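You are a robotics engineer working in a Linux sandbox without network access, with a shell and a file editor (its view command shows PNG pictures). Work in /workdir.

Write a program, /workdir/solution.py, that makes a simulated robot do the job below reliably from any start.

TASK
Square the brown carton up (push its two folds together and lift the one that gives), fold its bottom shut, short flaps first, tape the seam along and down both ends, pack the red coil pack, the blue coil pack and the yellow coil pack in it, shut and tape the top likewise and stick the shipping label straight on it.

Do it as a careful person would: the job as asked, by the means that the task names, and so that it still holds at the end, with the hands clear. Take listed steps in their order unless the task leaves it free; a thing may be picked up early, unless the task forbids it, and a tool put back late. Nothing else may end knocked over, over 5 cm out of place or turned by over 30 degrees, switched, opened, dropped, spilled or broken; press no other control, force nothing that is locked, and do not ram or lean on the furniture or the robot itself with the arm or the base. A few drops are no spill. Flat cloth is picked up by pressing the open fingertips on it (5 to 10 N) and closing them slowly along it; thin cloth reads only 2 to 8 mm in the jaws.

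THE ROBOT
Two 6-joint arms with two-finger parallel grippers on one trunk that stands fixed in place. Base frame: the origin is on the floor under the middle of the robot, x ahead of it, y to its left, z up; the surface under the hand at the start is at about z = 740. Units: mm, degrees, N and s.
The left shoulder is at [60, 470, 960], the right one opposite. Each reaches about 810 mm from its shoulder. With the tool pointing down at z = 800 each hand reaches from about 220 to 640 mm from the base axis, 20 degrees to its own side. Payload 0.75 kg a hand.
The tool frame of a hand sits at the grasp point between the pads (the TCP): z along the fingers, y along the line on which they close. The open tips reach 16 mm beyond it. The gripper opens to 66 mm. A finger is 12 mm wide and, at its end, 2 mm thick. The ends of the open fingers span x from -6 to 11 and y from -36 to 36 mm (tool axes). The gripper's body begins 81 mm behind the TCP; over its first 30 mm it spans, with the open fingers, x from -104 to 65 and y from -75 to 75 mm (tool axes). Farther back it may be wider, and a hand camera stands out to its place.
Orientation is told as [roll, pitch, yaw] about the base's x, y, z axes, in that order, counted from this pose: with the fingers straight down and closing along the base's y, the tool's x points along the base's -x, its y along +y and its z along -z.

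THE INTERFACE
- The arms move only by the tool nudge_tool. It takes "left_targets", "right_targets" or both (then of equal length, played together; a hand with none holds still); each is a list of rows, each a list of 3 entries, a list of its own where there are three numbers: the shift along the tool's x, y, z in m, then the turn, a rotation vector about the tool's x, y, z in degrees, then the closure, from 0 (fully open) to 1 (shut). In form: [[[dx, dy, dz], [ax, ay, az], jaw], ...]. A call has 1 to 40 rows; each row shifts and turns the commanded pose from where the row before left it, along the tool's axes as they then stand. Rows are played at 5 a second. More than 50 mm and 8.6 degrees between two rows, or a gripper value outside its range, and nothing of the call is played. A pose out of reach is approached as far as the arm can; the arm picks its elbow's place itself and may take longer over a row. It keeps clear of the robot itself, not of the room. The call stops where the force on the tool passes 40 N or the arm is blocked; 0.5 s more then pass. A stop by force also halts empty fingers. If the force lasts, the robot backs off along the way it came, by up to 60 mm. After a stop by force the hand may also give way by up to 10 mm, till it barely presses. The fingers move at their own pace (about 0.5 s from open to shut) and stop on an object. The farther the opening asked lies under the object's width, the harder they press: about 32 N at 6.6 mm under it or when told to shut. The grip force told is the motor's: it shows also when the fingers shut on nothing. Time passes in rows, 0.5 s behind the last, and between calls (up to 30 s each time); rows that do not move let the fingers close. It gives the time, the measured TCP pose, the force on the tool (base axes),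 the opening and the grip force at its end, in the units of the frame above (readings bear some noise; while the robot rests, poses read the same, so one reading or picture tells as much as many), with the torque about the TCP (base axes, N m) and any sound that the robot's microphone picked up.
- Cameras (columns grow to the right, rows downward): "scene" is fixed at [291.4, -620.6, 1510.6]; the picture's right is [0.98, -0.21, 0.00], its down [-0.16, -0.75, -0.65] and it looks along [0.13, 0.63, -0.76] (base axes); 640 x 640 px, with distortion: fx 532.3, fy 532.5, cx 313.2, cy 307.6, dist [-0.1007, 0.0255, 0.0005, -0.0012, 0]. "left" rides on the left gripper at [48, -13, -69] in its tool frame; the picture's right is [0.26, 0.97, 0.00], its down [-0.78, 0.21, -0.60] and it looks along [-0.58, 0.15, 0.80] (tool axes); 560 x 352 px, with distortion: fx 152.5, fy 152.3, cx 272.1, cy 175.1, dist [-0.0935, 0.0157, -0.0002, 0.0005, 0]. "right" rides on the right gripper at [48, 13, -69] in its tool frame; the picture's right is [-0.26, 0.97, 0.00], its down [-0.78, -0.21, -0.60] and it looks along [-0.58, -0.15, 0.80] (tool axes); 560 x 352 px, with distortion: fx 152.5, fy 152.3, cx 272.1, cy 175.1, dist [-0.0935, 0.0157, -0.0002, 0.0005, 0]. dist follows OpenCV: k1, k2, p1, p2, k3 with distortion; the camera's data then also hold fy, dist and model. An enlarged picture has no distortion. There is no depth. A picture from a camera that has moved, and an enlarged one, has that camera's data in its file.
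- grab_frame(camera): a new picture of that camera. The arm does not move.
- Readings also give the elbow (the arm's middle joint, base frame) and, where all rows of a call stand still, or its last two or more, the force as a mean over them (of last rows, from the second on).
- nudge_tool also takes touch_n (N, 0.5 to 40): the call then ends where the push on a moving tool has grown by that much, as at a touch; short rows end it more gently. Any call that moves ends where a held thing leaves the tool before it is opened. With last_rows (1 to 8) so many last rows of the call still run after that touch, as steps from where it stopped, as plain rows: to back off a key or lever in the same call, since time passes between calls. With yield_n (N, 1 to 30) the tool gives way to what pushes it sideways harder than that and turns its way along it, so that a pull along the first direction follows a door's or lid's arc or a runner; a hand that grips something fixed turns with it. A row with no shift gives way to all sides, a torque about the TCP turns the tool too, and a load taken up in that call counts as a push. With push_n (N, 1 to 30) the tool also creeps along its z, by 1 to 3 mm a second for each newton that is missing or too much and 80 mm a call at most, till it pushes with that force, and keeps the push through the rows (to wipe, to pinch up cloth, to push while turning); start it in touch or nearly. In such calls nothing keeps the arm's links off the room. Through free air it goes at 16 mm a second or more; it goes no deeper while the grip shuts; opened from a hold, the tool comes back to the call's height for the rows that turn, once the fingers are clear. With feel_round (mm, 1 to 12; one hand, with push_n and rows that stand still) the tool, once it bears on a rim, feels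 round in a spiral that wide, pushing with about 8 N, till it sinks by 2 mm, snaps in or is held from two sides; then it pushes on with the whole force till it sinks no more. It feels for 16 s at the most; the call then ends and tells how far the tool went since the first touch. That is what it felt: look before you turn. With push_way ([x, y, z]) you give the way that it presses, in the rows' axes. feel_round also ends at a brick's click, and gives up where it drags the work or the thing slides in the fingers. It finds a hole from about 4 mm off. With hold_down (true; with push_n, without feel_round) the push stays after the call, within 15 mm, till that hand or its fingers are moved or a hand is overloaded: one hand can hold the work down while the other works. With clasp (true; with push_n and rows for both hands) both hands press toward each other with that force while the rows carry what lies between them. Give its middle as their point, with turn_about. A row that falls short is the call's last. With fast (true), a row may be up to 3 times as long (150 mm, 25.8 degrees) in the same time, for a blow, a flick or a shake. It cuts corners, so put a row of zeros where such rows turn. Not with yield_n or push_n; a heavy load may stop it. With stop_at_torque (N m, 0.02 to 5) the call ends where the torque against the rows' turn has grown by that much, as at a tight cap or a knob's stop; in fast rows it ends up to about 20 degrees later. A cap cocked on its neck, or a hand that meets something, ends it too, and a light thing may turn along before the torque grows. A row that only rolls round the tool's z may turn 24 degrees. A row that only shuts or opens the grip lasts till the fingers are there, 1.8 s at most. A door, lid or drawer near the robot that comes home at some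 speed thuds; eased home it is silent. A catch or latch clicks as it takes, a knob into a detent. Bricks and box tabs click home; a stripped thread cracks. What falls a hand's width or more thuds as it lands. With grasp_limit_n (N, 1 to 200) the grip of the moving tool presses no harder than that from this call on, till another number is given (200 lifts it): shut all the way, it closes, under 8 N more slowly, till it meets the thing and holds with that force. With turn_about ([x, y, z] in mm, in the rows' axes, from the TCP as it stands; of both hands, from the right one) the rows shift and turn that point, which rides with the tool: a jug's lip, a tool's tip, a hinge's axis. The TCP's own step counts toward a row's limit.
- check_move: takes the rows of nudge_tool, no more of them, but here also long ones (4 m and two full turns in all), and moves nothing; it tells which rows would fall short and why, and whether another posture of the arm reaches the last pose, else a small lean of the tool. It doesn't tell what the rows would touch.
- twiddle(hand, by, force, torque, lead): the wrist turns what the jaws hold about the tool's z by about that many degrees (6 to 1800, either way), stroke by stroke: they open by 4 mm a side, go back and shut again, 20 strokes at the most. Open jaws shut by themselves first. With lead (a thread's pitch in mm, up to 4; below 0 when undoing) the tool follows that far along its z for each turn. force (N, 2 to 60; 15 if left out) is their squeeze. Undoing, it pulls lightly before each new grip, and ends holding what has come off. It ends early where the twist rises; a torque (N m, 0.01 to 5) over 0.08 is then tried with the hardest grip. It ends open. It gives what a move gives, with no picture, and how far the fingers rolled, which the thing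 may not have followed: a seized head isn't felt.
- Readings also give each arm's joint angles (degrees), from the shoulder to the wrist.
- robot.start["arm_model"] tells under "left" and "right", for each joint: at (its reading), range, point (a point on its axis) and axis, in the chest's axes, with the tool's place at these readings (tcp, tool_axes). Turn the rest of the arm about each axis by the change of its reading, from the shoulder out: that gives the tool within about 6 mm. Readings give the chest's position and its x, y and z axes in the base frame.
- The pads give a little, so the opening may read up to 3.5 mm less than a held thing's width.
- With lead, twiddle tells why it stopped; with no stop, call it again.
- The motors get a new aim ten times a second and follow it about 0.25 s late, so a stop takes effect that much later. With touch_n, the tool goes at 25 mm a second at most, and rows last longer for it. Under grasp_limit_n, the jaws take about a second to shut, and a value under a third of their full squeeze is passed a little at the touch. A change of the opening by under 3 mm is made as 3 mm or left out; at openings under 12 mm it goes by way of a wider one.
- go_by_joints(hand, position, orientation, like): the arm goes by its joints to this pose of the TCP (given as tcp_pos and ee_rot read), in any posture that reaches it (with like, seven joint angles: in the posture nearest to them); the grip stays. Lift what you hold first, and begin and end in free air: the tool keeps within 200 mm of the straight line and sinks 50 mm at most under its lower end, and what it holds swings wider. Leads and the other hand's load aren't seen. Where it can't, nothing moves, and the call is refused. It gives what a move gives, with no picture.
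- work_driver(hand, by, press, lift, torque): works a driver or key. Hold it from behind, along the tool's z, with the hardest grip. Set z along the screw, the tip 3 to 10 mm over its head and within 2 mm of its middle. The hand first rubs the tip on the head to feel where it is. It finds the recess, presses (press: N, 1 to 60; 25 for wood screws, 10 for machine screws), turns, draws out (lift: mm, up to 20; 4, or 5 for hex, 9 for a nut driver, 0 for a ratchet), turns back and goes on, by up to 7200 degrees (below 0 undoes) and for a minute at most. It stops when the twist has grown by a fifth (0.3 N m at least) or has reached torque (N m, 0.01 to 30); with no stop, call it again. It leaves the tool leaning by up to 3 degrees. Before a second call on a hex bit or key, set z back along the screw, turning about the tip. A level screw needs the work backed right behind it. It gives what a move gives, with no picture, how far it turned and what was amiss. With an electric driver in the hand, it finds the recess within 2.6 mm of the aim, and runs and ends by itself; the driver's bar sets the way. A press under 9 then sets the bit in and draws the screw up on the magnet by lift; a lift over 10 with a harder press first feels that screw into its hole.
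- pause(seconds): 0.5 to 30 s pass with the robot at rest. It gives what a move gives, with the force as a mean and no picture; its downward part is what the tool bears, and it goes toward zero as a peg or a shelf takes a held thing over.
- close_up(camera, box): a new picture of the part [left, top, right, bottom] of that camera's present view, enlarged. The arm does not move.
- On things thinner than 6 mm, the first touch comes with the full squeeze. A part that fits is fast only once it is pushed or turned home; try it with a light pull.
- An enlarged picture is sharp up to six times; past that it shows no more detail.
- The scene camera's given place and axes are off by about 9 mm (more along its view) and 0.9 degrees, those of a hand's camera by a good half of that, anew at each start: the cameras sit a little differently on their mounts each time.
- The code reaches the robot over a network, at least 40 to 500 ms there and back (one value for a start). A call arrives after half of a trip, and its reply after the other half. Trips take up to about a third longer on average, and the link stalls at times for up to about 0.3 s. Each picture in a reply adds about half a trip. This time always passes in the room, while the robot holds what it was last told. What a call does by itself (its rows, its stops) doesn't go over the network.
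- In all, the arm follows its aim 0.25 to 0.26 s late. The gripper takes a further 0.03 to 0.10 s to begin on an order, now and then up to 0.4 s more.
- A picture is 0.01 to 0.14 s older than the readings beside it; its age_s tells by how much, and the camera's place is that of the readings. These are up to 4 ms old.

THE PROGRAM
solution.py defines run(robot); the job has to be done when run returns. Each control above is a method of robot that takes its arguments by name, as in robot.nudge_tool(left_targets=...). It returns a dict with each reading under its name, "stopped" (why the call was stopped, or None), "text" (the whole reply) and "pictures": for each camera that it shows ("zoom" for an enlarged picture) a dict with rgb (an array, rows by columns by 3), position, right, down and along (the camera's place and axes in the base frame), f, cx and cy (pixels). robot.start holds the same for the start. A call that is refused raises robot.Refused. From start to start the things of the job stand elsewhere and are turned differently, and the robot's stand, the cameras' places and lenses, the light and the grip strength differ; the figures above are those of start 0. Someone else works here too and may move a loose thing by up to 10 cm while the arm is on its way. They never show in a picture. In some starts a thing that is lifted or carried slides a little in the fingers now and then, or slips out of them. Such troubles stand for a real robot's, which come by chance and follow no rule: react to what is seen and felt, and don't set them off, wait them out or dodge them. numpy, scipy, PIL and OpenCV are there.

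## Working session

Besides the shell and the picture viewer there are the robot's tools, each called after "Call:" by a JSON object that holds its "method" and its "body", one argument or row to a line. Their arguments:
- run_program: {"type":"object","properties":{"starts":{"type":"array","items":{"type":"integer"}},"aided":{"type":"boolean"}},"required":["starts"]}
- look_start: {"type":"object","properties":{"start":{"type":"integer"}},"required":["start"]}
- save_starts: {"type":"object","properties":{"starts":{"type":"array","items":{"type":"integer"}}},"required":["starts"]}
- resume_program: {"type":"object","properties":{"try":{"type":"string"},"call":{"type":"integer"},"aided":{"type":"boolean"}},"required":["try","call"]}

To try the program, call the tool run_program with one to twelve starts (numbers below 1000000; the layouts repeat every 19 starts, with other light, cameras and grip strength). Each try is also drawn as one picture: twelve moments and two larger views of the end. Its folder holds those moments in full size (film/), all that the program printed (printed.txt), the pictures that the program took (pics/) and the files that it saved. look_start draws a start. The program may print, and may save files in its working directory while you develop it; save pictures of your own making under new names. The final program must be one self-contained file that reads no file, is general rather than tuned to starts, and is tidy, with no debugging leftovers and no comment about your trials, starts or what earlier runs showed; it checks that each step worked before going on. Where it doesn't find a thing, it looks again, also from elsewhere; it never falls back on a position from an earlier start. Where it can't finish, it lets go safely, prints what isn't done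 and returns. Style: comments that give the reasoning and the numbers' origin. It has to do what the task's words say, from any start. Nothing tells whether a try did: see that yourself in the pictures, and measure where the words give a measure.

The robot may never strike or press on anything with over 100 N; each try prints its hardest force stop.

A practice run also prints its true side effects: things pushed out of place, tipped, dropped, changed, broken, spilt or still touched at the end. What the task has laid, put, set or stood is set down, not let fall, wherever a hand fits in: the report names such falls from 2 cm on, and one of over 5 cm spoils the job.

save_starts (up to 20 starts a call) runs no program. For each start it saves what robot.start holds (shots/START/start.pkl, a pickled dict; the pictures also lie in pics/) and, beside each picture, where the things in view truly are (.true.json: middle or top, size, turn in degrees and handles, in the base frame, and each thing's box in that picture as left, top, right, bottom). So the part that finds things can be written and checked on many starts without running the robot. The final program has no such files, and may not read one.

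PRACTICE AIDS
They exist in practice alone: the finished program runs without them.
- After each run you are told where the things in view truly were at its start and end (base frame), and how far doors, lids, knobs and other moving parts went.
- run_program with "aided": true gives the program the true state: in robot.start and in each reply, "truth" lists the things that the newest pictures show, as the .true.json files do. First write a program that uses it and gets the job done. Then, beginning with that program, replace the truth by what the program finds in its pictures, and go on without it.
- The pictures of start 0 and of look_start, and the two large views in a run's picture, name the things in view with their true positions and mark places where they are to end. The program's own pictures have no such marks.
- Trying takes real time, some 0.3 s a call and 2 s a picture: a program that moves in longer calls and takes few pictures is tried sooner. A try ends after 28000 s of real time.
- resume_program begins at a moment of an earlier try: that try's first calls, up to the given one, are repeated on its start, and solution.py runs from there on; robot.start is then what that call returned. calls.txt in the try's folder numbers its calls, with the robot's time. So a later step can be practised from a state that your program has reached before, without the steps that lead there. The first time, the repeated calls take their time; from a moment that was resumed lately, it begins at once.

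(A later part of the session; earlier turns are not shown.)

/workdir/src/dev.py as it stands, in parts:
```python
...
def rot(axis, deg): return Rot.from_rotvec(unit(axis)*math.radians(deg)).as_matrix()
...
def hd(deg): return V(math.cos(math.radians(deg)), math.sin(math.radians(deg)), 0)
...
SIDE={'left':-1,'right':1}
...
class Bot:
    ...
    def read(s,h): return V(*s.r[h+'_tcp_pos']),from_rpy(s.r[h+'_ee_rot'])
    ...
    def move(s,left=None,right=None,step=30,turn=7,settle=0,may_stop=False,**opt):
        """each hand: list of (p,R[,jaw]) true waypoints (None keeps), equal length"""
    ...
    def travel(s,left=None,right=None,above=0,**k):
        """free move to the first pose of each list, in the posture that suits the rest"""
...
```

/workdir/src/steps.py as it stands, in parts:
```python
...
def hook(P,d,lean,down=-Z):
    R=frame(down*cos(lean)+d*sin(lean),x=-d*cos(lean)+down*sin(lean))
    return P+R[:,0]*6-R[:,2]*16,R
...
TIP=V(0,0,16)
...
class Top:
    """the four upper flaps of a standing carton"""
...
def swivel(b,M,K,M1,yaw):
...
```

```bash
cd /workdir && cat src/dev.py
```

```text
"""development helpers (never part of the final program)"""
import json, math, time, pickle, os, sys
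import numpy as np
from scipy.spatial.transform import Rotation as Rot
np.set_printoptions(precision=1, suppress=True, linewidth=200)
DOWN = np.diag([-1.0, 1.0, -1.0])
X, Y, Z = np.eye(3)
def V(*a): return np.array(a, float)
def unit(v): v=np.asarray(v,float); return v/np.linalg.norm(v)
def rot(axis, deg): return Rot.from_rotvec(unit(axis)*math.radians(deg)).as_matrix()
def rv(R): return np.degrees(Rot.from_matrix(R).as_rotvec())
def rm(v): return Rot.from_rotvec(np.radians(v)).as_matrix()
def from_rpy(rpy): return Rot.from_euler('xyz', rpy, degrees=True).as_matrix() @ DOWN
def to_rpy(R): return Rot.from_matrix(R @ DOWN).as_euler('xyz', degrees=True)
def hd(deg): return V(math.cos(math.radians(deg)), math.sin(math.radians(deg)), 0)
def frame(z, y=None, x=None):
    z=unit(z)
    if y is not None:
        y=unit(y-z*(z@y)); x=np.cross(y,z)
    else:
        x=unit(x-z*(z@x)); y=np.cross(z,x)
    return np.stack([x,y,z],1)
SIDE={'left':-1,'right':1}
SH={'left':V(60,470,960),'right':V(60,-470,960)}
UP,FORE,HAND,BEND=305.9,300.0,199.7,11.25
LIM=np.array([[-175,175],[-104,70],[2,178],[-175,175],[-105,126],[-175,175]],float)
def fk(h,q,full=False):
    s=SIDE[h]
    R0=rot(Z,s*q[0]); el=SH[h]+R0@rot(Y,q[1]+BEND)@V(0,0,UP)
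    R2=R0@rot(Y,q[1]+q[2]); wr=el+R2@V(0,0,FORE)
    R=R2@rot(Z,s*q[3])@rot(Y,q[4])@rot(Z,s*q[5])
    p=wr+R[:,2]*HAND
    return (p,R,el,wr) if full else (p,R)
def ik(h,p,R,near=None):
    """all postures, nearest to `near` first"""
    s=SIDE[h]; w=p-R[:,2]*HAND-SH[h]; d=np.linalg.norm(w)
    if d>UP+FORE-1: return []
    q0=math.degrees(math.atan2(w[1],w[0])); a=math.degrees(math.atan2(math.hypot(w[0],w[1]),w[2]))
    b=math.degrees(math.acos(np.clip((UP**2+d*d-FORE**2)/(2*UP*d),-1,1))); c=math.degrees(math.acos(np.clip((FORE**2+d*d-UP**2)/(2*FORE*d),-1,1)))
    q1=a-b-BEND; q2=a+c-q1
    M=(rot(Z,q0)@rot(Y,q1+q2)).T@R; out=[]
    for sg in (1,-1):
        q4=sg*math.degrees(math.acos(np.clip(M[2,2],-1,1)))
        q3=math.degrees(math.atan2(sg*M[1,2],sg*M[0,2])); q5=math.degrees(math.atan2(sg*M[2,1],-sg*M[2,0]))
        out.append(V(s*q0,q1,q2,s*q3,q4,s*q5))
    if near is not None: out.sort(key=lambda q: np.abs(q-near).sum())
    return out
def margin(q): return np.minimum(q-LIM[:,0],LIM[:,1]-q).min()
_log=None
def log(*a):
    global _log
    if _log is None: _log=open('log.txt','a')
    print(*a,file=_log,flush=True)
BAND=V(.13,1.0,.35,.25,.22,.25)
STIFF=V(200,80,155,46,107,22)
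OFFS={5:{'left':V(.47,.13,-.3,-1.47,.38,1.18),'right':V(-.65,-.03,.22,1.84,-.89,-5.3)},
      15:{'left':V(-.29,-.11,.07,1.35,-.43,-2.6),'right':V(.43,.21,-.3,-.28,-.4,-1.05)}}
def tilt(d,a,x=None):
    """tool leaning by a degrees from straight down toward horizontal d; camera trails"""
    return frame(-Z*math.cos(math.radians(a))+d*math.sin(math.radians(a)),x=(-d-Z*1e-3 if a<80 else -Z) if x is None else x)
def tcp(tip,R): return tip-R[:,2]*16
BODY=np.array([[-6,36,16],[-6,-36,16],[11,36,16],[11,-36,16],[25,75,-81],[25,-75,-81],[-25,75,-81],[-25,-75,-81],[65,0,-60],[-104,0,-81],[-130,0,-110],[-130,0,-160]],float)
def lowest(p,R): return p[2]+(BODY@R[2]).min()
def follow(h,q,w):
    """worst margin (deg) along a path begun in posture q"""
    worst=min(margin(q),30)
    for a,c in zip(w,w[1:]):
        r=rv(a[1].T@c[1]); n=int(max(np.linalg.norm(c[0]-a[0])/25,np.linalg.norm(r)/5))+1
        for t in np.linspace(0,1,n+1)[1:]:
            qs=ik(h,a[0]+(c[0]-a[0])*t,a[1]@rm(r*t),q)
            if not qs: return -99
            worst=min(worst,margin(qs[0]),35-np.abs(qs[0]-q).max()); q=qs[0]
    return worst
class Bot:
    def __init__(s,robot,state=None,start=None):
        s.robot=robot; s.n=0; s.r=None; s.T={}; s.extra={}; s.load={}; s.push={}; s.pushed={}
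        if state:
            d=pickle.load(open(state,'rb')); s.__dict__.update(d); s.robot=robot
            s.take(robot.start); log('resumed',state,s.n)
        else:
            s.take(robot.start); s.cam0={k:v for k,v in robot.start['pictures']['scene'].items() if k!='rgb'}
            s.off=OFFS[start]; s.cmd={h:s.read(h) for h in SIDE}; s.jaw={h:0.0 for h in SIDE}
            s.qg={h:s.q(h) for h in SIDE}; s.lead={h:np.zeros(6) for h in SIDE}; s.goal={h:s.pose(h) for h in SIDE}
    def save(s,name=''):
        pickle.dump({k:v for k,v in s.__dict__.items() if k!='robot'},open(f'state_{name or s.n}.pkl','wb')); log('## checkpoint',name,'call',s.n)
    def take(s,r):
        if 'time' in r: s.r={k:v for k,v in r.items() if k!='pictures'}
        for t in r.get('truth') or []: s.T[t['name']]=t
    def call(s,name,**k):
        if type(s.robot).__name__=='Dry':
            s.n+=1
            for h in SIDE:
                s.r[h+'_tcp_pos']=s.cmd[h][0]; s.r[h+'_ee_rot']=to_rpy(s.cmd[h][1]); s.r[h+'_joint angles']=np.insert(s.qg[h],2,0)
            return {'text':'','stopped':None,'pictures':{c:None for c in ('left','right','scene','zoom')}}
        s.n+=1; r=getattr(s.robot,name)(**k); s.take(r); return r
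    def read(s,h): return V(*s.r[h+'_tcp_pos']),from_rpy(s.r[h+'_ee_rot'])
    def q(s,h):
        q=np.delete(V(*s.r[h+'_joint angles']),2); qs=ik(h,*s.read(h),q)
        return (qs[0] if qs and abs(q[4])>10 else q)+s.off[h]
    def pose(s,h): return fk(h,s.q(h))
    def force(s,h): return V(*s.r[h+'_ft_force'])
    def width(s,h): return s.r[h+'_gripper_width']
    def show(s,h,tag=''):
        p,R=s.pose(h); log(f"[{s.n}]",tag,h[0],p,'err',p-s.goal[h][0],rv(R@s.goal[h][1].T),'F',s.force(h).round(0),'w',s.width(h),'q',s.q(h).round(0))
    def angles(s,tag=''):
        c=s.T.get('brown carton',{}); A={n[13:]:round(t['now']) for n,t in s.T.items() if 'now' in t}
        log(f'[{s.n}]',tag,'carton',c.get('centre'),c.get('yaw'),c.get('tilt'),'wall',A.get('left wall'),*[f"{e} LRFB {[A.get(w+' '+e+' flap') for w in ('left','right','front','back')]}" for e in ('bottom','top')])
    def move(s,left=None,right=None,step=30,turn=7,settle=0,may_stop=False,**opt):
        """each hand: list of (p,R[,jaw]) true waypoints (None keeps), equal length"""
        paths={h:w for h,w in (('left',left),('right',right)) if w is not None}
        paths={h:([w] if isinstance(w,tuple) else w) for h,w in paths.items()}
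        cur={h:(s.goal[h][0],s.goal[h][1],s.jaw[h]) for h in paths}; seq={h:[] for h in paths}
        for i in range(len(next(iter(paths.values())))):
            nxt={}; hint={}
            for h in paths:
                w=tuple(paths[h][i])+(None,)*3; nxt[h]=tuple(c if a is None else a for a,c in zip(w,cur[h])); hint[h]=w[3]
            n=max(1,*[math.ceil(max(np.linalg.norm(nxt[h][0]-cur[h][0])/step,np.linalg.norm(rv(cur[h][1].T@nxt[h][1]))/min(turn,5.5))-1e-6) for h in paths])
            for h in paths:
                (p0,R0,j0),(p1,R1,j1)=cur[h],nxt[h]; a=rv(R0.T@R1)
                if hint[h] is None: seq[h]+=[(p0+(p1-p0)*k/n,R0@rm(a*k/n),j1,None) for k in range(1,n+1)]
                else:
                    q0=seq[h][-1][3] if seq[h] else s.qg[h]; seq[h]+=[fk(h,q)+(j1,q) for q in np.linspace(q0,hint[h],n+1)[1:]]
            cur=nxt
        for h in paths: seq[h]+=[seq[h][-1]]*settle
        N=len(next(iter(seq.values()))); plan={h:[] for h in paths}
        for h in paths:
            q=s.qg[h]; lead=s.lead[h]
            for k,(p,R,j,qh) in enumerate(seq[h]):
                qs=ik(h,p,R,q) if qh is None else [qh]
                if not qs or margin(qs[0])<0 or np.abs(qs[0]-q).max()>60:
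                    log('!! ik trouble',h,k,N,p,q,qs[0] if qs else None); raise RuntimeError('ik')
                lead=np.clip(lead+(qs[0]-q)/0.25,-1,1); q=qs[0]
                tq=np.zeros(6)
                if h in s.load: tq+=torques(h,q,p+R@s.load[h][1],Z*s.load[h][0])
                F0=s.pushed.get(h,0*Z); F1,at=s.push.get(h,(0*Z,V(0,0,16))); tq+=torques(h,q,p+R@at,F0+(F1-F0)*min(1,(k+1)/min(N,5)))
                plan[h].append((fk(h,q-s.off[h]+lead*BAND+np.degrees(tq/STIFF)),q,lead,(p,R),j))
            s.pushed[h]=s.push[h][0] if h in s.push else 0*Z
        fine={h:[] for h in paths}; last={h:s.cmd[h] for h in paths}
        for k in range(N):
            n=max(math.ceil(max(np.linalg.norm(plan[h][k][0][0]-last[h][0])/49,np.linalg.norm(rv(last[h][1].T@plan[h][k][0][1]))/8.5,.01)) for h in paths)
            for h in paths:
                (p0,R0),(p1,R1)=last[h],plan[h][k][0]; last[h]=(p1,R1)
                fine[h]+=[((p0+(p1-p0)*i/n,R0@rm(rv(R0.T@R1)*i/n)),)+plan[h][k][1:] for i in range(1,n+1)]
        plan=fine; N=len(next(iter(plan.values())))
        for a in range(0,N,40):
            args=dict(opt); first={h:s.cmd[h] for h in paths}
            for h in paths:
                p,R=s.cmd[h]; rows=[]
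                for (p1,R1),s.qg[h],s.lead[h],s.goal[h],s.jaw[h] in plan[h][a:a+40]:
                    rows.append([(R.T@(p1-p)/1000).tolist(),rv(R.T@R1).tolist(),float(s.jaw[h])]); p,R=p1,R1
                args[h+'_targets']=rows; s.cmd[h]=(p,R)
            r=s.call('nudge_tool',**args)
            notes=[l for l in r['text'].split('\n') if not any(l.startswith(k) for k in ('time','left_','right_','chest','stops so far')) and l and 'joints allow' not in l]
            if notes: log(f'[{s.n}] note:',' | '.join(notes)[:300])
            if r['stopped']:
                for h in paths: s.cmd[h]=s.read(h); s.qg[h]=s.q(h); s.goal[h]=s.pose(h); s.lead[h]=np.zeros(6); s.pushed[h]=0*Z
                if not may_stop: raise RuntimeError('stopped')
                return r['stopped']
    def go(s,h,p=None,R=None,jaw=None,**k): return s.move(**{h:(p,R,jaw)},**k)
    def path(s,h,w,**k): return s.move(**{h:w},**k)
    def by(s,h,d,**k): return s.go(h,s.goal[h][0]+V(*d),**k)
    def joints(s,h,p,R,like=None):
        q=ik(h,p,R,s.qg[h] if like is None else like); q=[a for a in q if margin(a)>0][0]; pc,Rc=fk(h,q-s.off[h])
        r=s.call('go_by_joints',hand=h,position=pc.tolist(),orientation=to_rpy(Rc).tolist(),like=np.insert(q-s.off[h],2,0).tolist())
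        s.cmd[h]=(pc,Rc); s.qg[h]=q; s.goal[h]=(p,R); s.lead[h]=np.zeros(6)
        if r['stopped']: log('joints stopped',r['stopped'])
    def jgo(s,h,p,R,like=None,speed=4,**k):
        q0=s.qg[h]; q1=[a for a in ik(h,p,R,q0 if like is None else V(*like)) if margin(a)>0][0]; n=int(np.abs(q1-q0).sum()/speed/1.5)+1
        return s.path(h,[fk(h,q0+(q1-q0)*i/n) for i in range(1,n+1)],step=45,turn=9,**k)
    def travel(s,left=None,right=None,above=0,**k):
        """free move to the first pose of each list, in the posture that suits the rest"""
        W={h:([w] if isinstance(w,tuple) else w) for h,w in (('left',left),('right',right)) if w is not None}; Q={}
        for h,w in W.items():
            c=[(follow(h,q,w)-np.abs(q-s.qg[h]).sum()/100,q) for q in ik(h,*w[0][:2])]
            if not c or max(a for a,_ in c)<-8: log('!! no posture',h,[(round(a),q) for a,q in c]); raise RuntimeError('posture')
            Q[h]=max(c,key=lambda a:a[0])[1]
        n=int(max(np.abs(Q[h]-s.qg[h]).sum()/9 for h in W))+2; out={}
        for h,w in W.items():
            q0=s.qg[h]; w0,w1=fk(h,q0,1)[3],fk(h,Q[h],1)[3]; rows=[]
            l0,l1=(min(above,lowest(*fk(h,q))) for q in (q0,Q[h]))
            for t in np.linspace(0,1,n+1)[1:]:
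                q=q0+(Q[h]-q0)*t; wr=w0+(w1-w0)*t; need=min(above,l0+t*600,l1+(1-t)*600)
                for _ in range(6):
                    a=ik(h,wr-Z*HAND,DOWN)
                    if not a: wr=SH[h]+(wr-SH[h])*.98; continue
                    q[:3]=a[0][:3]; wr=wr+Z*max(0,need-lowest(*fk(h,q)))
                rows.append(fk(h,q)+((w[0][2] if len(w[0])>2 else None),q))
            out[h]=rows
        r=s.move(**out,step=45,turn=9,**k)
        for h in W:
            if np.abs(s.q(h)-Q[h]).max()>25 and type(s.robot).__name__!='Dry': log('!! posture differs',h,s.q(h),Q[h])
        return r
    def look(s,cam): return s.call('grab_frame',camera=cam)['pictures'][cam]
    def zoom(s,cam,box): return s.call('close_up',camera=cam,box=[int(v) for v in box])['pictures']['zoom']
    def snap(s,p,size=400):
        c=s.cam0; d=V(*p)-c['position']; z=d@c['along']; x,y=d@c['right']/z,d@c['down']/z; r2=x*x+y*y; k=1+c['dist'][0]*r2+c['dist'][1]*r2*r2
        u,v=c['cx']+c['f']*x*k,c['cy']+c['f']*y*k; w=min(size/2/z*c['f'],319); u=np.clip(u,w,639-w); v=np.clip(v,w,639-w)
        return s.zoom('scene',[u-w,v-w,u+w,v+w])
    def gun(s,h='right',tag=''):
        g=s.T['red tape gun']; p,R=s.pose(h); c=V(*g['centre']); hp=V(*g['handles'][0])
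        log(f'[{s.n}]',tag,'gun',c,g['yaw'],g['tilt'],'in tool',R.T@(c-p),'phi',round(math.degrees(math.atan2((c-hp)@R[:,2],(c-hp)@R[:,0]))),'yaw',round(math.degrees(math.asin((c-hp)@R[:,1]/np.linalg.norm(c-hp)))+11),'w',s.width(h),'F',s.force(h).round(0),'err',p-s.goal[h][0],*[(k,v) for k,v in g.items() if k not in('name','centre','yaw','tilt','size','handles','box','foot_top_z')])
    def held(s,h='right'):
        g=s.T['red tape gun']; p,R=s.pose(h); c=R.T@(V(*g['centre'])-p); d=c-R.T@(V(*g['handles'][0])-p)
        return hold(math.degrees(math.atan2(d[2],d[0])),c)
    def aim(s,h,campos,target,xhint):
        a=unit(V(-.58,-.15*SIDE[h],.8)); R=frame(unit(target-campos),x=xhint)@frame(a,x=X).T
        return campos-R@V(48,13*SIDE[h],-69),R
def gun_axes(d,lean):
    w=np.cross(Z,d); l=math.radians(lean); u=-Z*math.cos(l)+d*math.sin(l); return np.stack([u,np.cross(w,u),w],1)
def hold(phi,c):
    f=math.radians(phi); u=V(math.cos(f),0,math.sin(f)); w=V(math.sin(f),0,-math.cos(f)); G=np.stack([u,np.cross(w,u),w],1)
    return G,V(*c)+G@V(141,-50,0)
def gun_pose(H,roller,d,lean):
    R=gun_axes(d,lean)@H[0].T; return roller-R@H[1],R
def axes(h,q):
    s=SIDE[h]; R0=rot(Z,s*q[0]); el=SH[h]+R0@rot(Y,q[1]+BEND)@V(0,0,UP); R2=R0@rot(Y,q[1]+q[2]); wr=el+R2@V(0,0,FORE)
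    R3=R2@rot(Z,s*q[3]); R=R3@rot(Y,q[4])@rot(Z,s*q[5])
    return np.array([s*Z,R0[:,1],R0[:,1],s*R2[:,2],R3[:,1],s*R[:,2]]),np.array([SH[h],SH[h],el,wr,wr,wr])
def torques(h,q,p,F,M=np.zeros(3)):
    A,P=axes(h,q); return (A*(np.cross((p-P)/1000,F)+M)).sum(1)

def gun_state(b):
    """true roller centre and axes from truth"""
    g=b.T['red tape gun']; p,R=b.pose('right'); G,_=b.held(); c=V(*g['centre']); d=c-V(*g['handles'][0]); G=R@G
    G=Rot.align_vectors([unit(d),G[:,2]],[unit(V(93,18,0)),Z],weights=[100,1])[0].as_matrix()
    return c+G@V(141,-50,0),G
```

```bash
cd /workdir && cat src/steps.py && cat solution.py && cat dry.py
```

```text
from dev import *
def sin(a): return math.sin(math.radians(a))
def cos(a): return math.cos(math.radians(a))
def hook(P,d,lean,down=-Z):
    R=frame(down*cos(lean)+d*sin(lean),x=-d*cos(lean)+down*sin(lean))
    return P+R[:,0]*6-R[:,2]*16,R
def stick(P,d,lean,x):
    R=frame(-Z*cos(lean)+d*sin(lean),x=x); return P-R[:,2]*16-R[:,0]*2.5,R
TIP=V(0,0,16)
def carton(b,fresh=True):
    """centre M and axes [e,n,bottom] from truth"""
    if type(b.robot).__name__=='Dry': return b.extra['pose']
    T={t['name'][13:]:V(*t.get('centre',t.get('top'))) for t in b.call('grab_frame',camera='scene')['truth'] if t['name'].startswith('brown carton')}
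    model={'':V(0,-77,0),'left wall':V(-112,0,0),'right wall':V(112,0,0),'back wall':V(0,77,0),'inside':V(0,0,44.5)}
    k=[n for n in model if n in T]; A=np.array([model[n] for n in k]); B=np.array([T[n] for n in k])
    R=Rot.align_vectors(B-B.mean(0),A-A.mean(0))[0].as_matrix(); M=B.mean(0)-R@A.mean(0)
    i=np.abs(R[2]).argmax(); R=Rot.align_vectors([Z*np.sign(R[2,i])],[R[:,i]])[0].as_matrix()@R
    log('carton',M,'e',R[:,0].round(2)*100,'bottom',R[:,2].round(2)*100,len(k),'res',np.abs(A@R.T+M-B).max().round(1)); b.extra['pose']=(M,R); return M,R
def square(b):
    c=b.T['brown carton']; e=hd(c['yaw']); O=V(*c['centre']); O[2]=740
    A=O-110*e; C=O+260*e
    L=lambda s,z=0,t=16: hook(A+e*s+Z*(z+17*sin(t)),e,t); R=lambda s,z=0: hook(C-e*s+Z*(z+9),-e,33)
    b.move(left=L(-12,60),right=R(-12,60))
    b.move(left=L(-8,-2),right=R(-8,-3),step=10)
    b.move(left=L(6,-2),right=R(8,-3),step=3)
    b.push['right']=(-e*12,V(-6,0,16)); b.go('right',settle=3)
    c=b.T['brown carton']; e=hd(c['yaw']); O=V(*c['centre']); O[2]=740; A=O-110*e; B=O+110*e+4*Z
    def d(t): return e*cos(t)+Z*sin(t)
    def arc(t): return hook(B+150*d(t),-e,np.interp(t,[20,70,85,140],[33,8,0,-25]))
    def swing(a0,a1,N,left=None,T=0):
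        m=(a0+a1)/2; b.push['right']=(-d(m)*N+d(m+90)*T,V(-6,0,16)); w=[arc(t) for t in np.linspace(a0,a1,5)]
        b.move(right=w,left=None if left is None else [L(2,0,t) for t in np.linspace(*left,5)],step=6); b.angles(f'aim {a1}')
    swing(4,12,16); swing(14,30,10); swing(34,50,8,(16,30)); swing(54,72,8)
    b.path('left',[(b.goal['left'][0]-e*25+Z*30,None),(b.goal['left'][0]-e*145+Z*190,None)])
    swing(74,90,6); swing(94,110,5); swing(114,126,4,T=3); swing(128,136,3,T=5)
    b.call('pause',seconds=10); b.angles('held')
    del b.push['right']; b.path('right',[arc(t) for t in range(130,84,-5)],step=8)
    b.by('right',e*90+Z*20); b.angles('released')
    b.extra['pose']=(O+79*Z,np.stack([e,Z,np.cross(e,Z)],1))
def tumble(b,M,K,M1,K1,P,down,beta=83,F=10,jaw=.15):
    """carton at M with axes K goes to M1,K1; P contact middle and down (camera side) in the carton's axes"""
    def hands(M,K,gap=0): return {h:hook(M+K@(P+X*s*(114+gap)+down*-8.5),-s*K[:,0],beta,K@down)+(jaw,) for h,s in SIDE.items()}
    def moves(poses,**k): b.move(**{h:[hands(*p)[h] for p in poses] for h in SIDE},**k)
    def squeeze(K):
        for h,s in SIDE.items(): b.push[h]=(-s*K[:,0]*F+Z*1.1,TIP)
    w=rv(K1@K.T); poses=[(V(*M[:2],max(M[2]+30,880)),K)]
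    for t in np.linspace(0,1,7)[1:]: poses.append((V(*(M+(M1-M)*t)[:2],915 if t<1 else max(M1[2]+30,860)),rm(w*t)@K))
    b.travel(**{h:[hands(*p)[h] for p in [(M+Z*30,K,40),(M,K)]+poses+[(M1,K1),(M1+Z*40,K1,50)]] for h in SIDE},above=880)
    moves([(M,K,20),(M,K,0)],step=8)
    squeeze(K); moves([(M,K,0)],settle=4); b.show('left'); b.show('right')
    for p in poses: squeeze(p[1]); moves([p],step=12)
    b.angles('turned')
    moves([(M1-Z*4,K1)],step=6,settle=1); b.show('left'); b.show('right')
    b.push.clear(); moves([(M1,K1,15),(M1+Z*40,K1,45)],step=8); b.extra['pose']=(M1,K1)
def fork(P,d,lean,out,roll,finger,width=66):
    """hand with its jaws along `out`, rolled; P = tip of the outer (+1) or inner (-1) finger"""
    c=out*cos(roll)+Z*sin(roll); down=out*sin(roll)-Z*cos(roll)
    R=frame(down*cos(lean)+d*sin(lean),x=-d*cos(lean)+down*sin(lean))
    return P-finger*c*(width/2+1)-R[:,2]*16-R[:,0]*2.5,R,1-width/66
class Top:
    """the four upper flaps of a standing carton"""
    def __init__(s,M,K):
        s.e=K[:,0]*np.sign(-K[1,0]); s.f=np.cross(Z,s.e); s.O=M+Z*51
    def short(t,s,a,r,gap=0): return t.O-Z*4+s*t.e*110+r*(Z*cos(a)-s*t.e*sin(a))+(4+gap)*(s*t.e*cos(a)+Z*sin(a))
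    def long(t,s,a,r,along,gap=0): return t.O+t.e*along+s*t.f*75+r*(Z*cos(a)-s*t.f*sin(a))+(4+gap)*(s*t.f*cos(a)+Z*sin(a))
def crease(b,M,K,tests=((120,10),)):
    t=Top(M,K); e,f=t.e,t.f
    def H(s,a,gap=0):
        lean=44; r=np.interp(a,[0,50,90,120],[62,60,45,36])
        return fork(t.short(s,a,r,gap+8.5*abs(cos(a+lean))),-s*e,lean,f,0,0,46)
    def moves(A,gap=0,**k): b.move(**{h:[H(s,a,gap) for a in A] for h,s in SIDE.items()},**k)
    b.travel(**{h:[H(s,0,45),H(s,60),H(s,120)] for h,s in SIDE.items()},above=M[2]+140)
    moves([0],8,step=15); a0=0
    for a1,T in tests:
        for h,s in SIDE.items(): b.push[h]=((-s*e*cos(a1)-Z*sin(a1))*(2 if a1<100 else 5),TIP)
        moves(np.linspace(a0,a1,8),step=8,settle=1); b.angles(f'short {a1}')
        b.call('pause',seconds=T); b.push.clear(); a0=a1*.3
        moves(np.linspace(a1,a0,5),8,step=12); b.angles(f'released after {T}')
    b.move(**{h:(b.goal[h][0]+Z*50+s*e*60,None) for h,s in SIDE.items()}); b.angles('released')
def pinch(t,side,end,a,back=0,w=0,lean=55):
    u=Z*cos(a)-side*t.f*sin(a); R=frame(-u*cos(lean)-end*t.e*sin(lean),x=end*t.e*cos(lean)-u*sin(lean))
    return t.long(side,a,63,end*100,-2)-R[:,2]*back,R,1-w/66
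def fold(b,M,K):
    t=Top(M,K); e,f,O=t.e,t.f,t.O
    W=lambda z,w=66: (O-f*5+Z*(z+16),frame(-Z,x=-f),1-w/66)
    FAR=lambda *a: pinch(t,1,-1,*a); NEAR=lambda *a: pinch(t,-1,1,*a)
    b.travel(right=[W(90,50),W(-20)],left=[FAR(0,60,50),FAR(0),FAR(35),FAR(70)],above=M[2]+140)
    b.go('right',*W(12,50),step=15); b.go('right',*W(12),settle=2); b.angles('in')
    b.push['right']=(-Z*2,TIP)
    for z in (0,-10,-18): b.go('right',*W(z),step=4,settle=1); b.angles(f'wedge {z}'); b.show('right')
    b.snap(O,500); b.look('right')
    b.go('left',*FAR(0,0,50),step=12); b.go('left',*FAR(0),settle=3); b.show('left')
    b.push['left']=(-Z*3,TIP)
    for a0,a1 in ((0,20),(25,40),(45,60)): b.path('left',[FAR(a) for a in np.linspace(a0,a1,4)],step=6,turn=3); b.angles(f'far {a1}')
    b.show('left'); b.snap(O,500)
    del b.push['right']; b.go('right',*W(-18,40)); b.go('right',*W(100,40),step=15); b.angles('wedge out')
    b.path('left',[FAR(a) for a in (65,70,75)],step=6,turn=3); b.angles('far 75')
    b.travel(right=[NEAR(0,60,50),NEAR(0),NEAR(35),NEAR(75)],above=M[2]+140)
    b.go('right',*NEAR(0,0,50),step=12); b.go('right',*NEAR(0),settle=3); b.push['right']=(-Z*3,TIP)
    b.path('right',[NEAR(a) for a in range(5,76,10)],step=6,turn=3); b.angles('near 75'); b.snap(O,500)
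    b.call('pause',seconds=6); b.push.clear()
    for w in ((55,0,0),(46,0,25),(46,60,25)): b.move(left=FAR(*w),right=NEAR(*w),step=10,settle=1)
    b.angles('released'); b.snap(O,500)
def take_gun(b):
    b.travel(right=(V(340,-470,960),frame(-Z,x=-Y),.1),above=1010); b.look('right'); b.T.setdefault('red tape gun',{'centre':[351,-566,769],'yaw':-90,'tilt':0,'handles':[[333,-473,769]]})
    g=b.T['red tape gun']; u=hd(g['yaw']); v=np.cross(Z,u); P=V(*g['centre'])-u*72-v*18; P[2]=777; b.extra['gun home']=(P,u)
    R=frame(-Z,x=u); b.go('right',P+Z*110,R)
    b.go('right',P+Z*30); b.go('right',P,step=8,settle=1); b.go('right',jaw=1,settle=4); b.gun(tag='grip')
    b.load['right']=(2.5,V(0,0,12)); b.go('right',P+Z*60+u*10,step=12); b.gun(tag='60')
    b.go('right',P+Z*170+u*50,step=15); b.gun(tag='170'); b.load['right']=(4.5,V(0,0,110))
    b.go('right',P+Z*270+u*70,step=15); b.gun(tag='270')
def swivel(b,M,K,M1,yaw):
    e=Top(M,K).e; a0=math.degrees(math.atan2(e[1],e[0]))
    def hands(t,gap=0,up=0):
        e=hd(a0+(yaw-a0)*t); f=np.cross(Z,e); c=M+(M1-M)*t+Z*(up+10)
        if yaw>a0: return {h:hook(c+s*(e*70-f*(79+gap)),s*f,20)+(1,) for h,s in SIDE.items()}
        return {h:hook(c+s*(e*(114+gap)-f*45),-s*e,25)+(1,) for h,s in SIDE.items()}
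    def moves(P,**k): b.move(**{h:[hands(*p)[h] for p in P] for h in SIDE},**k)
    b.travel(**{h:[hands(*p)[h] for p in [(0,20,110),(0,),(.5,),(1,),(1,20,110)]] for h in SIDE},above=M[2]+140)
    moves([(0,15)]); moves([(t,) for t in np.linspace(0,1,7)],step=10,turn=4); moves([(1,15),(1,20,110)])
    b.extra['pose']=(M1,rot(Z,yaw-a0)@K)
import sys; sys.path.insert(0,'/workdir/src')
from steps import *
def run(robot):
    b=Bot(robot,'/workdir/runs/042_start5/state_shut.pkl'); M,K=b.extra['pose']
    swivel(b,M,K,V(375,-135,866),-32); M,K=carton(b); t=Top(M,K); e,f,O=t.e,t.f,t.O+4*Z
    L=lambda s,z,w=66: fork(O+e*s+Z*(z+6),e,50,f,0,0,w)
    b.travel(left=[L(-65,85),L(-65,0)],above=1010)
    b.go('left',*L(-65,40),step=6); b.angles('40'); b.show('left'); b.push['left']=(-Z*4,TIP); b.go('left',*L(-65,5),step=6); b.angles('5')
    b.push['left']=(-Z*12,TIP); b.go('left',*L(-65,0),step=8,settle=4); b.angles('flat'); b.show('left'); b.snap(O,350)
    take_gun(b); b.look('right')
    H=b.held() if type(robot).__name__!='Dry' else hold(52,(53,-15.4,66)); b.load['right']=(4.5,H[1]+H[0]@V(-115,55,0)); d=-e; G=lambda s,z,lean: gun_pose(H,O+d*s+Z*z,d,lean)
    def st(tag):
        b.look('scene'); r,A=gun_state(b); r=r-O; log(f'[{b.n}]',tag,'roller',V(r@d,r@f,r[2]),'lean',round(math.degrees(math.atan2(A[:,0]@d,-A[2,0]))),'roll',round(math.degrees(math.asin(A[2,2]))),'F',b.force('right').round(0),'w',b.width('right'),'phi',round(math.degrees(math.atan2(*b.held()[0][[2,0],0]))))
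        b.angles()
    b.travel(right=[G(-180,-20,-3),G(-126,-50,-3),G(-126,0,-3),G(0,12,-35),G(126,12,-58),G(126,-50,-58)],above=1080)
    b.go('right',*G(-145,-50,-3)); st('before'); b.save('ready')
    b.push['right']=(d*3,H[1]); b.go('right',*G(-126,-50,-3),step=4,settle=3); st('touch')
    b.go('right',*G(-126,-5,-3),step=4); st('up'); b.snap(O-d*110,300)
    b.push['right']=(-Z*6+d*2,H[1]); b.path('right',[G(-114-12*cos(a),12*sin(a),-3-a/8) for a in (0,30,60,90)],step=4); st('corner')
    b.go('right',*G(-40,12,-25),step=6); st('-40'); b.snap(O-d*70,300); b.save('top')
    log({k:v for k,v in b.T.items() if 'tape' in k})
import sys,os,pickle,runpy,json,glob
sys.path.insert(0,'/workdir/src'); os.chdir('/workdir/tmp')
if os.path.exists('log.txt'): os.remove('log.txt')
import dev
class Dry: start={}
R=Dry
if len(sys.argv)>1:
    R.start=pickle.load(open(f'/workdir/shots/{sys.argv[1]}/start.pkl','rb')); R.start['truth']=[]
    for f in glob.glob(f'/workdir/shots/{sys.argv[1]}/pics/*.true.json'):
        d=json.load(open(f)); R.start['truth']+=d if isinstance(d,list) else d['things']
    if sys.argv[1]=='5': R.start['truth'].append({'name':'red tape gun','centre':[351,-566,769],'yaw':-90,'tilt':0,'handles':[[333,-473,769]]})
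try: runpy.run_path('/workdir/solution.py')['run'](R()); print('dry ok')
except Exception as e:
    import traceback; print([l.strip() for l in traceback.format_exc().split('\n') if 'solution.py' in l],repr(e)); os.system('tail -n 1 log.txt'); sys.exit(1)
```

```bash
cd /workdir && cat last.sh film.sh tools.py src/vis.py tmp/reach.py; ls runs | tail -8; ls runs/047_start5
```

```text
#!/bin/bash
# show log of the last run, make a sheet of its pictures (G = grep pattern on names)
d=$(ls -d /workdir/runs/* | tail -1); echo $d; cut -c1-${W:-330} $d/log.txt | tail -n ${N:-100}; tail -n 5 $d/printed.txt
fs=$(ls $d/pics/*.png | grep -v "/000_" | grep -E "${G:-.}" | tail -n ${P:-12}); [ -n "$fs" ] && python3 /workdir/tools.py ${1:-3} ${2:-420} $fs
#!/bin/bash
# film.sh first last [x0 y0 x1 y1]: cropped film frames of the last run -> tmp/z.png
python3 - "$@" <<'P'
import sys,glob
from PIL import Image,ImageDraw
d=sorted(glob.glob('/workdir/runs/*'))[-1]; a=[int(v) for v in sys.argv[1:]]; fs=sorted(glob.glob(d+'/film/*.png'))[a[0]:a[1]+1]; box=a[2:] or [200,70,460,330]
w=400; h=w*(box[3]-box[1])//(box[2]-box[0]); n=min(3,len(fs)); o=Image.new('RGB',(w*n,h*((len(fs)+2)//3)))
for i,f in enumerate(fs):
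    im=Image.open(f).convert('RGB').crop(box).resize((w,h),Image.LANCZOS); ImageDraw.Draw(im).text((2,2),f.split('/')[-1],fill='red'); o.paste(im,(w*(i%3),h*(i//3)))
o.save('/workdir/tmp/z.png')
P
import sys,glob,os
from PIL import Image, ImageDraw
def sheet(files,out,cols=3,w=640,label=True):
    ims=[Image.open(f).convert('RGB') for f in files]
    ims=[im.resize((w,int(im.height*w/im.width))) for im in ims]
    h=max(i.height for i in ims); rows=(len(ims)+cols-1)//cols
    W=Image.new('RGB',(w*cols,h*rows))
    for j,(im,f) in enumerate(zip(ims,files)):
        if label: ImageDraw.Draw(im).text((3,3),os.path.basename(f),fill='red')
        W.paste(im,(w*(j%cols),h*(j//cols)))
    W.save(out)
if __name__=='__main__':
    # tools.py cols width files...
    sheet(sys.argv[3:],'/workdir/tmp/z.png',int(sys.argv[1]),int(sys.argv[2]))
import cv2, numpy as np, math
from dev import *
class Cam:
    def __init__(s,pic,pos=None,R=None):
        s.rgb=pic.get('rgb'); s.pos=V(*pic['position']) if pos is None else pos
        if R is None:
            R=np.stack([pic['right'],pic['down'],pic['along']],1); u,_,vt=np.linalg.svd(R); R=u@vt
        s.R=R; s.f=V(pic['f'],pic.get('fy',pic['f'])); s.c=V(pic['cx'],pic['cy']); s.d=np.array(pic.get('dist',[0]*5),float); s.pic=pic
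    def at(s,pos,R): return Cam(s.pic,pos,R)
    def project(s,P):
        Q=(np.asarray(P,float)-s.pos)@s.R; z=np.maximum(Q[...,2],1e-3); x,y=Q[...,0]/z,Q[...,1]/z; r2=x*x+y*y
        bad=r2>9; r2=np.minimum(r2,9)
        k1,k2,p1,p2,k3=s.d; k=1+r2*(k1+r2*(k2+r2*k3))
        uv=np.stack([x*k+2*p1*x*y+p2*(r2+2*x*x),y*k+p1*(r2+2*y*y)+2*p2*x*y],-1)*s.f+s.c
        uv[bad]=-1e4
        return uv
    def rays(s,uv):
        uv=np.asarray(uv,float); K=np.array([[s.f[0],0,s.c[0]],[0,s.f[1],s.c[1]],[0,0,1]])
        xy=cv2.undistortPointsIter(uv.reshape(-1,1,2),K,s.d,None,None,(3,30,1e-6)).reshape(uv.shape)
        return np.concatenate([xy,np.ones(uv.shape[:-1]+(1,))],-1)@s.R.T
    def on_plane(s,uv,z):
        d=s.rays(uv); return s.pos+d*((z-s.pos[2])/d[...,2])[...,None]
    def top(s,x0,x1,y0,y1,z,res=1.0):
        """rectified view from above: rows = -x, columns = -y"""
        xs=np.arange(x1,x0,-res); ys=np.arange(y1,y0,-res); P=np.stack(np.broadcast_arrays(xs[:,None],ys[None,:],z),-1)
        uv=s.project(P).astype(np.float32); return cv2.remap(s.rgb,uv[...,0],uv[...,1],cv2.INTER_LINEAR)
def draw(cam,segs,im=None,col=(255,0,255),k=2):
    if im is None: im=cv2.resize(cam.rgb,None,fx=k,fy=k,interpolation=cv2.INTER_CUBIC)
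    for a,b in segs:
        uv=cam.project(np.linspace(a,b,20)); uv=uv[uv[:,0]>-1e3]
        if len(uv)>1: cv2.polylines(im,[(((uv+0.5)*k-0.5)*16).astype(np.int32)],False,col,1,cv2.LINE_AA,4)
    return im
def save(ims,cols=2,out='/workdir/tmp/z.png'):
    h=max(i.shape[0] for i in ims); w=max(i.shape[1] for i in ims); rows=(len(ims)+cols-1)//cols
    W=np.zeros((h*rows,w*cols,3),np.uint8)
    for j,i in enumerate(ims):
        if i.ndim==2: i=np.dstack([i]*3)
        W[h*(j//cols):h*(j//cols)+i.shape[0],w*(j%cols):w*(j%cols)+i.shape[1]]=i
    cv2.imwrite(out,W[...,::-1])
CAL={(5,'left'):(V(-11.36,1.6,6.45,-.19,-.39,-.05),V(.47,.13,-.3,-1.47,.38,1.18)),(5,'right'):(V(-4.39,-.31,4.73,-.22,-.84,-3.19),V(-.65,-.03,.22,1.84,-.89,-2.5)),
     (15,'left'):(V(-6.16,4.14,3.35,.04,-.3,1.1),V(-.29,-.11,.07,1.35,-.43,-3.3)),(15,'right'):(V(4.59,-.2,-3.41,-.52,.21,.07),V(.43,.21,-.3,-.28,-.4,-1.05))}
def truecam(pic,h,r,start=5):
    p=V(*r[h+'_tcp_pos']); R=from_rpy(r[h+'_ee_rot']); q=ik(h,p,R,np.delete(V(*r[h+'_joint angles']),2))[0]; cam=Cam(pic); m,off=CAL[start,h]
    p1,R1=fk(h,q+off); return cam.at(p1+R1@(R.T@(cam.pos-p)+m[:3]),R1@rm(m[3:])@R.T@cam.R)
def rect(cam,O,a,b,ra,rb,res=0.5,grid=20):
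    A=np.arange(ra[0],ra[1],res); B=np.arange(rb[1],rb[0],-res); P=O+A[None,:,None]*a+B[:,None,None]*b
    uv=cam.project(P).astype(np.float32); im=cv2.remap(cam.rgb,uv[...,0],uv[...,1],cv2.INTER_CUBIC)
    if grid:
        for x in range(int(math.ceil(ra[0]/grid))*grid,int(ra[1]),grid):
            i=int((x-ra[0])/res); im[::3,i]=(255,255,0); cv2.putText(im,str(x),(i+1,10),0,0.33,(255,255,255))
        for y in range(int(math.ceil((rb[0]+1)/grid))*grid,int(rb[1]),grid):
            j=int((rb[1]-y)/res); im[j,::3]=(255,255,0); cv2.putText(im,str(y),(1,j-1),0,0.33,(255,255,255))
    return im
import sys; sys.path.insert(0,'/workdir/src')
from steps import *
def Hof(phi,grip=-72):
    G,_=hold(phi,(0,0,0)); return G,V(2,0,10)+G@V(141-grip,-32,0)
def path(H,O,d):
    G=lambda s,z,l: gun_pose(H,O+d*s+Z*z,d,l)
    return [G(-140,-50,-3),G(-126,-50,-3),G(-126,0,-3),G(-100,12,-15),G(0,12,-35),G(114,12,-55),G(126,0,-58),G(126,-50,-58),G(130,-55,-45)]
def score(H,O,d):
    w=path(H,O,d); c=[follow('right',q,w) for q in ik('right',*w[0])]
    far=max(np.linalg.norm(p-R[:,2]*HAND-SH['right']) for p,R in w)
    return min(max(c,default=-99),(604-far)/2)
for phi in (55,70,90):
  H=Hof(phi)
  for top in (921,850):
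    print('phi',phi,'top',top)
    for h in (-150,-120,-90,-60,60,90,120,135,150,180):
        row=[score(H,V(x,y,top),hd(h)) for x in (320,380,440) for y in (-50,-100,-150,-200,-250)]
        if max(row)>0: print('%5d'%h,' | '.join(' '.join('%3d'%v if v>-5 else '  .' for v in row[i:i+5]) for i in (0,5,10)))
040_start5
041_start5
042_start5
043_start5
044_start5
045_start5
046_start5
047_start5
calls.txt
film
film.png
log.txt
pics
printed.txt
solution.py
```

View /workdir/start0/pics/000_scene.png

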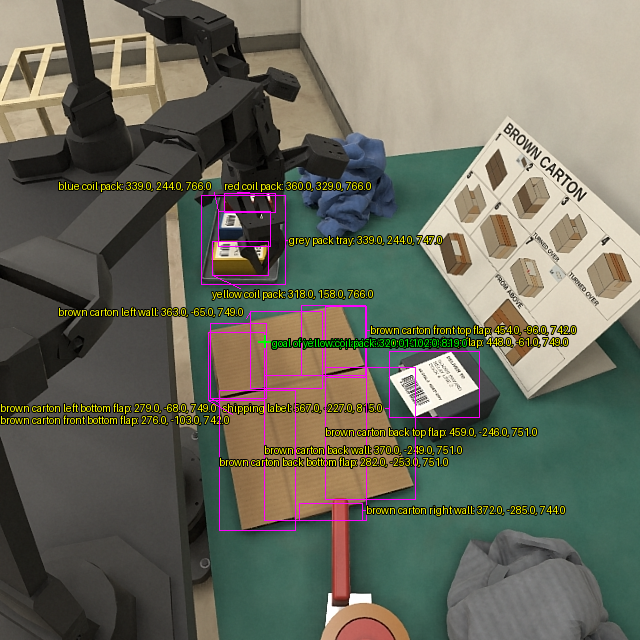

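```bash
cd /workdir && for r in 045 046 047; do echo == $r; cut -c1-220 runs/${r}_start5/log.txt | tail -12; done; python3 tmp/reach.py; python3 tools.py 1 1100 runs/047_start5/film.png
```

```text
== 045
resumed /workdir/runs/043_start5/state_moved.pkl 102
[109] note: left hand out of reach, approached as far as the arm can: row 1 (row 1: the arm would meet the robot's body; short by 11.0 mm and 1.0 degrees)
[110] note: left hand out of reach, approached as far as the arm can: row 1 (row 1: the arm would meet the robot's body; short by 25.0 mm and 1.0 degrees)
carton [ 369.  -164.6  866.1] e [ 81. -59.   0.] bottom [ -0.   0. 100.] 5 res 0.5
[112] note: stopped in row 15 (left hand): the force on the tool passed its limit at 40 N (the readings are from after the stop); the commanded pose is now the measured one
== 046
resumed /workdir/runs/043_start5/state_moved.pkl 102
carton [ 317.6 -222.   866.1] e [ 80. -60.   0.] bottom [ -0.  -0. 100.] 5 res 0.5
[113] 40 carton [272.0, -283.0, 866.0] -37.0 90 wall 90 bottom LRFB [87, 87, 47, 47] top LRFB [0, 0, 0, 0]
[113]  l [ 259.5 -177.6  977.3] err [ 2.6 -0.8 -2. ] [ 0.2 -0.7 -0. ] F [  1. -25.   6.] w 65.5 q [ 82.  48.  45. -42.  56.  60.]
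[114] 5 carton [273.0, -282.0, 866.0] -37.0 90 wall 90 bottom LRFB [90, 90, 89, 87] top LRFB [0, 0, 0, 0]
[115] note: stopped in row 5 (left hand): the force on the tool passed its limit at 40 N (the readings are from after the stop); the commanded pose is now the measured one
== 047
resumed /workdir/runs/042_start5/state_shut.pkl 86
!! no posture left [(-98, array([  39.7,   28.4,   99.1,   68.3,   39.5, -102.3])), (-22, array([  39.7,   28.4,   99.1, -111.7,  -39.5,   77.7]))]
phi 55 top 921
  120   .   .   .   .  11 |   .   .   .   .  16 |   .   .   .   .  14
  135   .   .   5  20  21 |   .   .  10  26  27 |   .   .  13  28  28
  150   4  26  27  27  26 |  11  25  28  28  26 |   .   4  11  17  20
  180   .   9  19  23  19 |   .   .   .   4  10 |   .   .   .   .   .
phi 55 top 850
  120   .   .   .   0  17 |   .   .   .   1  23 |   .   .   .   0  24
  135   .   .  15  24  24 |   .   .  20  25  26 |   .   .  22  27  26
  150  13  26  26  25  24 |  21  27  27  26  24 |  13  23  27  26  24
  180  16  23  22  19  16 |   .   6  16  18  14 |   .   .   .   .   4
phi 70 top 921
  135   .   .   .   3   8 |   .   .   .   9  14 |   .   .   .  11  16
  150   .   1  14  16  17 |   .   2  11  18  23 |   .   .   .   .   1
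  180   .   .   2  12  19 |   .   .   .   .   . |   .   .   .   .   .
phi 70 top 850
  120   .   .   .   .   0 |   .   .   .   .   3 |   .   .   .   .   0
  135   .   .   .  10  16 |   .   .   .  17  21 |   .   .   .  21  27
  150   .  11  21  24  25 |   .  19  28  28  28 |   .   0   9  16  21
  180   .  11  23  25  23 |   .   .   1  10  18 |   .   .   .   .   .
phi 90 top 921
  150   .   .   .  -2   2 |   .   .   .   .   0 |   .   .   .   .   .
  180   .   .   .   .   4 |   .   .   .   .   . |   .   .   .   .   .
phi 90 top 850
 -150   .   .   .   3   . |   .   .   .   .   . |   .   .   .   .   .
  135   .   .   .   .  -2 |   .   .   .   .   2 |   .   .   .   .   6
  150   .   .  -1   6  10 |   .   .   3  12  16 |   .   .   .   .   .
  180   .   .   2  15  24 |   .   .   .   .   3 |   .   .   .   .   .
```

View /workdir/tmp/z.png

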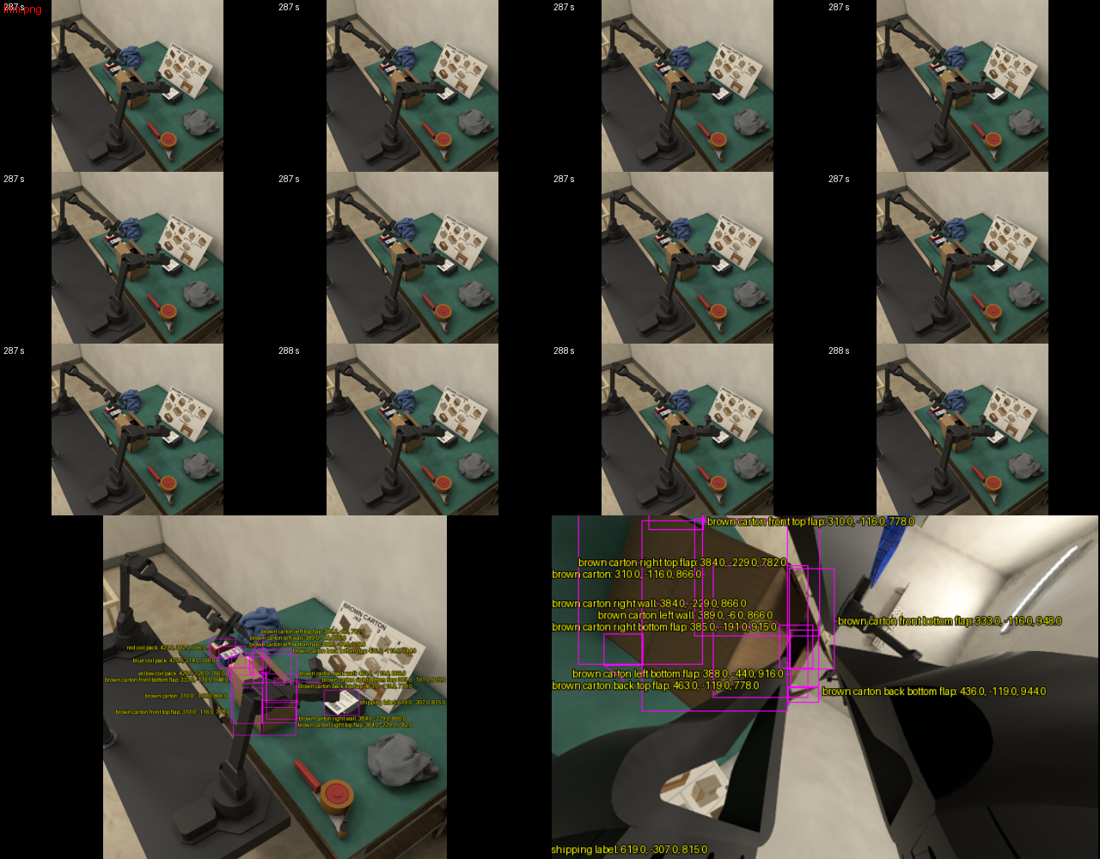

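```bash
cd /workdir && python3 - <<'P'
s=open('src/steps.py').read()
i=s.index('def swivel(')
s=s[:i]+'''def swivel(b,M,K,M1,yaw,leans=(35,24),F=6):
    e=Top(M,K).e; a0=math.degrees(math.atan2(e[1],e[0]))
    def hands(t,gap=0,up=0):
        e=hd(a0+(yaw-a0)*t); c=M+(M1-M)*t+Z*(up+15)
        return {h:hook(c+s*e*(114+gap),-s*e,l)+(0,) for (h,s),l in zip(SIDE.items(),leans)}
    def moves(P,**k): b.move(**{h:[hands(*p)[h] for p in P] for h in SIDE},**k)
    b.travel(**{h:[hands(*p)[h] for p in [(0,25,70),(0,),(.5,),(1,),(1,20,60)]] for h in SIDE},above=M[2]+125)
    moves([(0,15)]); moves([(0,)],step=8)
    for t0,t1 in ((0,.33),(.33,.67),(.67,1)):
        for h,s in SIDE.items(): b.push[h]=(-s*hd(a0+(yaw-a0)*(t0+t1)/2)*F,TIP)
        moves([(t,) for t in np.linspace(t0,t1,4)],step=10,turn=4)
    b.push.clear(); moves([(1,15),(1,20,60)])
    b.extra['pose']=(M1,rot(Z,yaw-a0)@K)
'''
open('src/steps.py','w').write(s)
P
python3 dry.py
```

```text
dry ok
```

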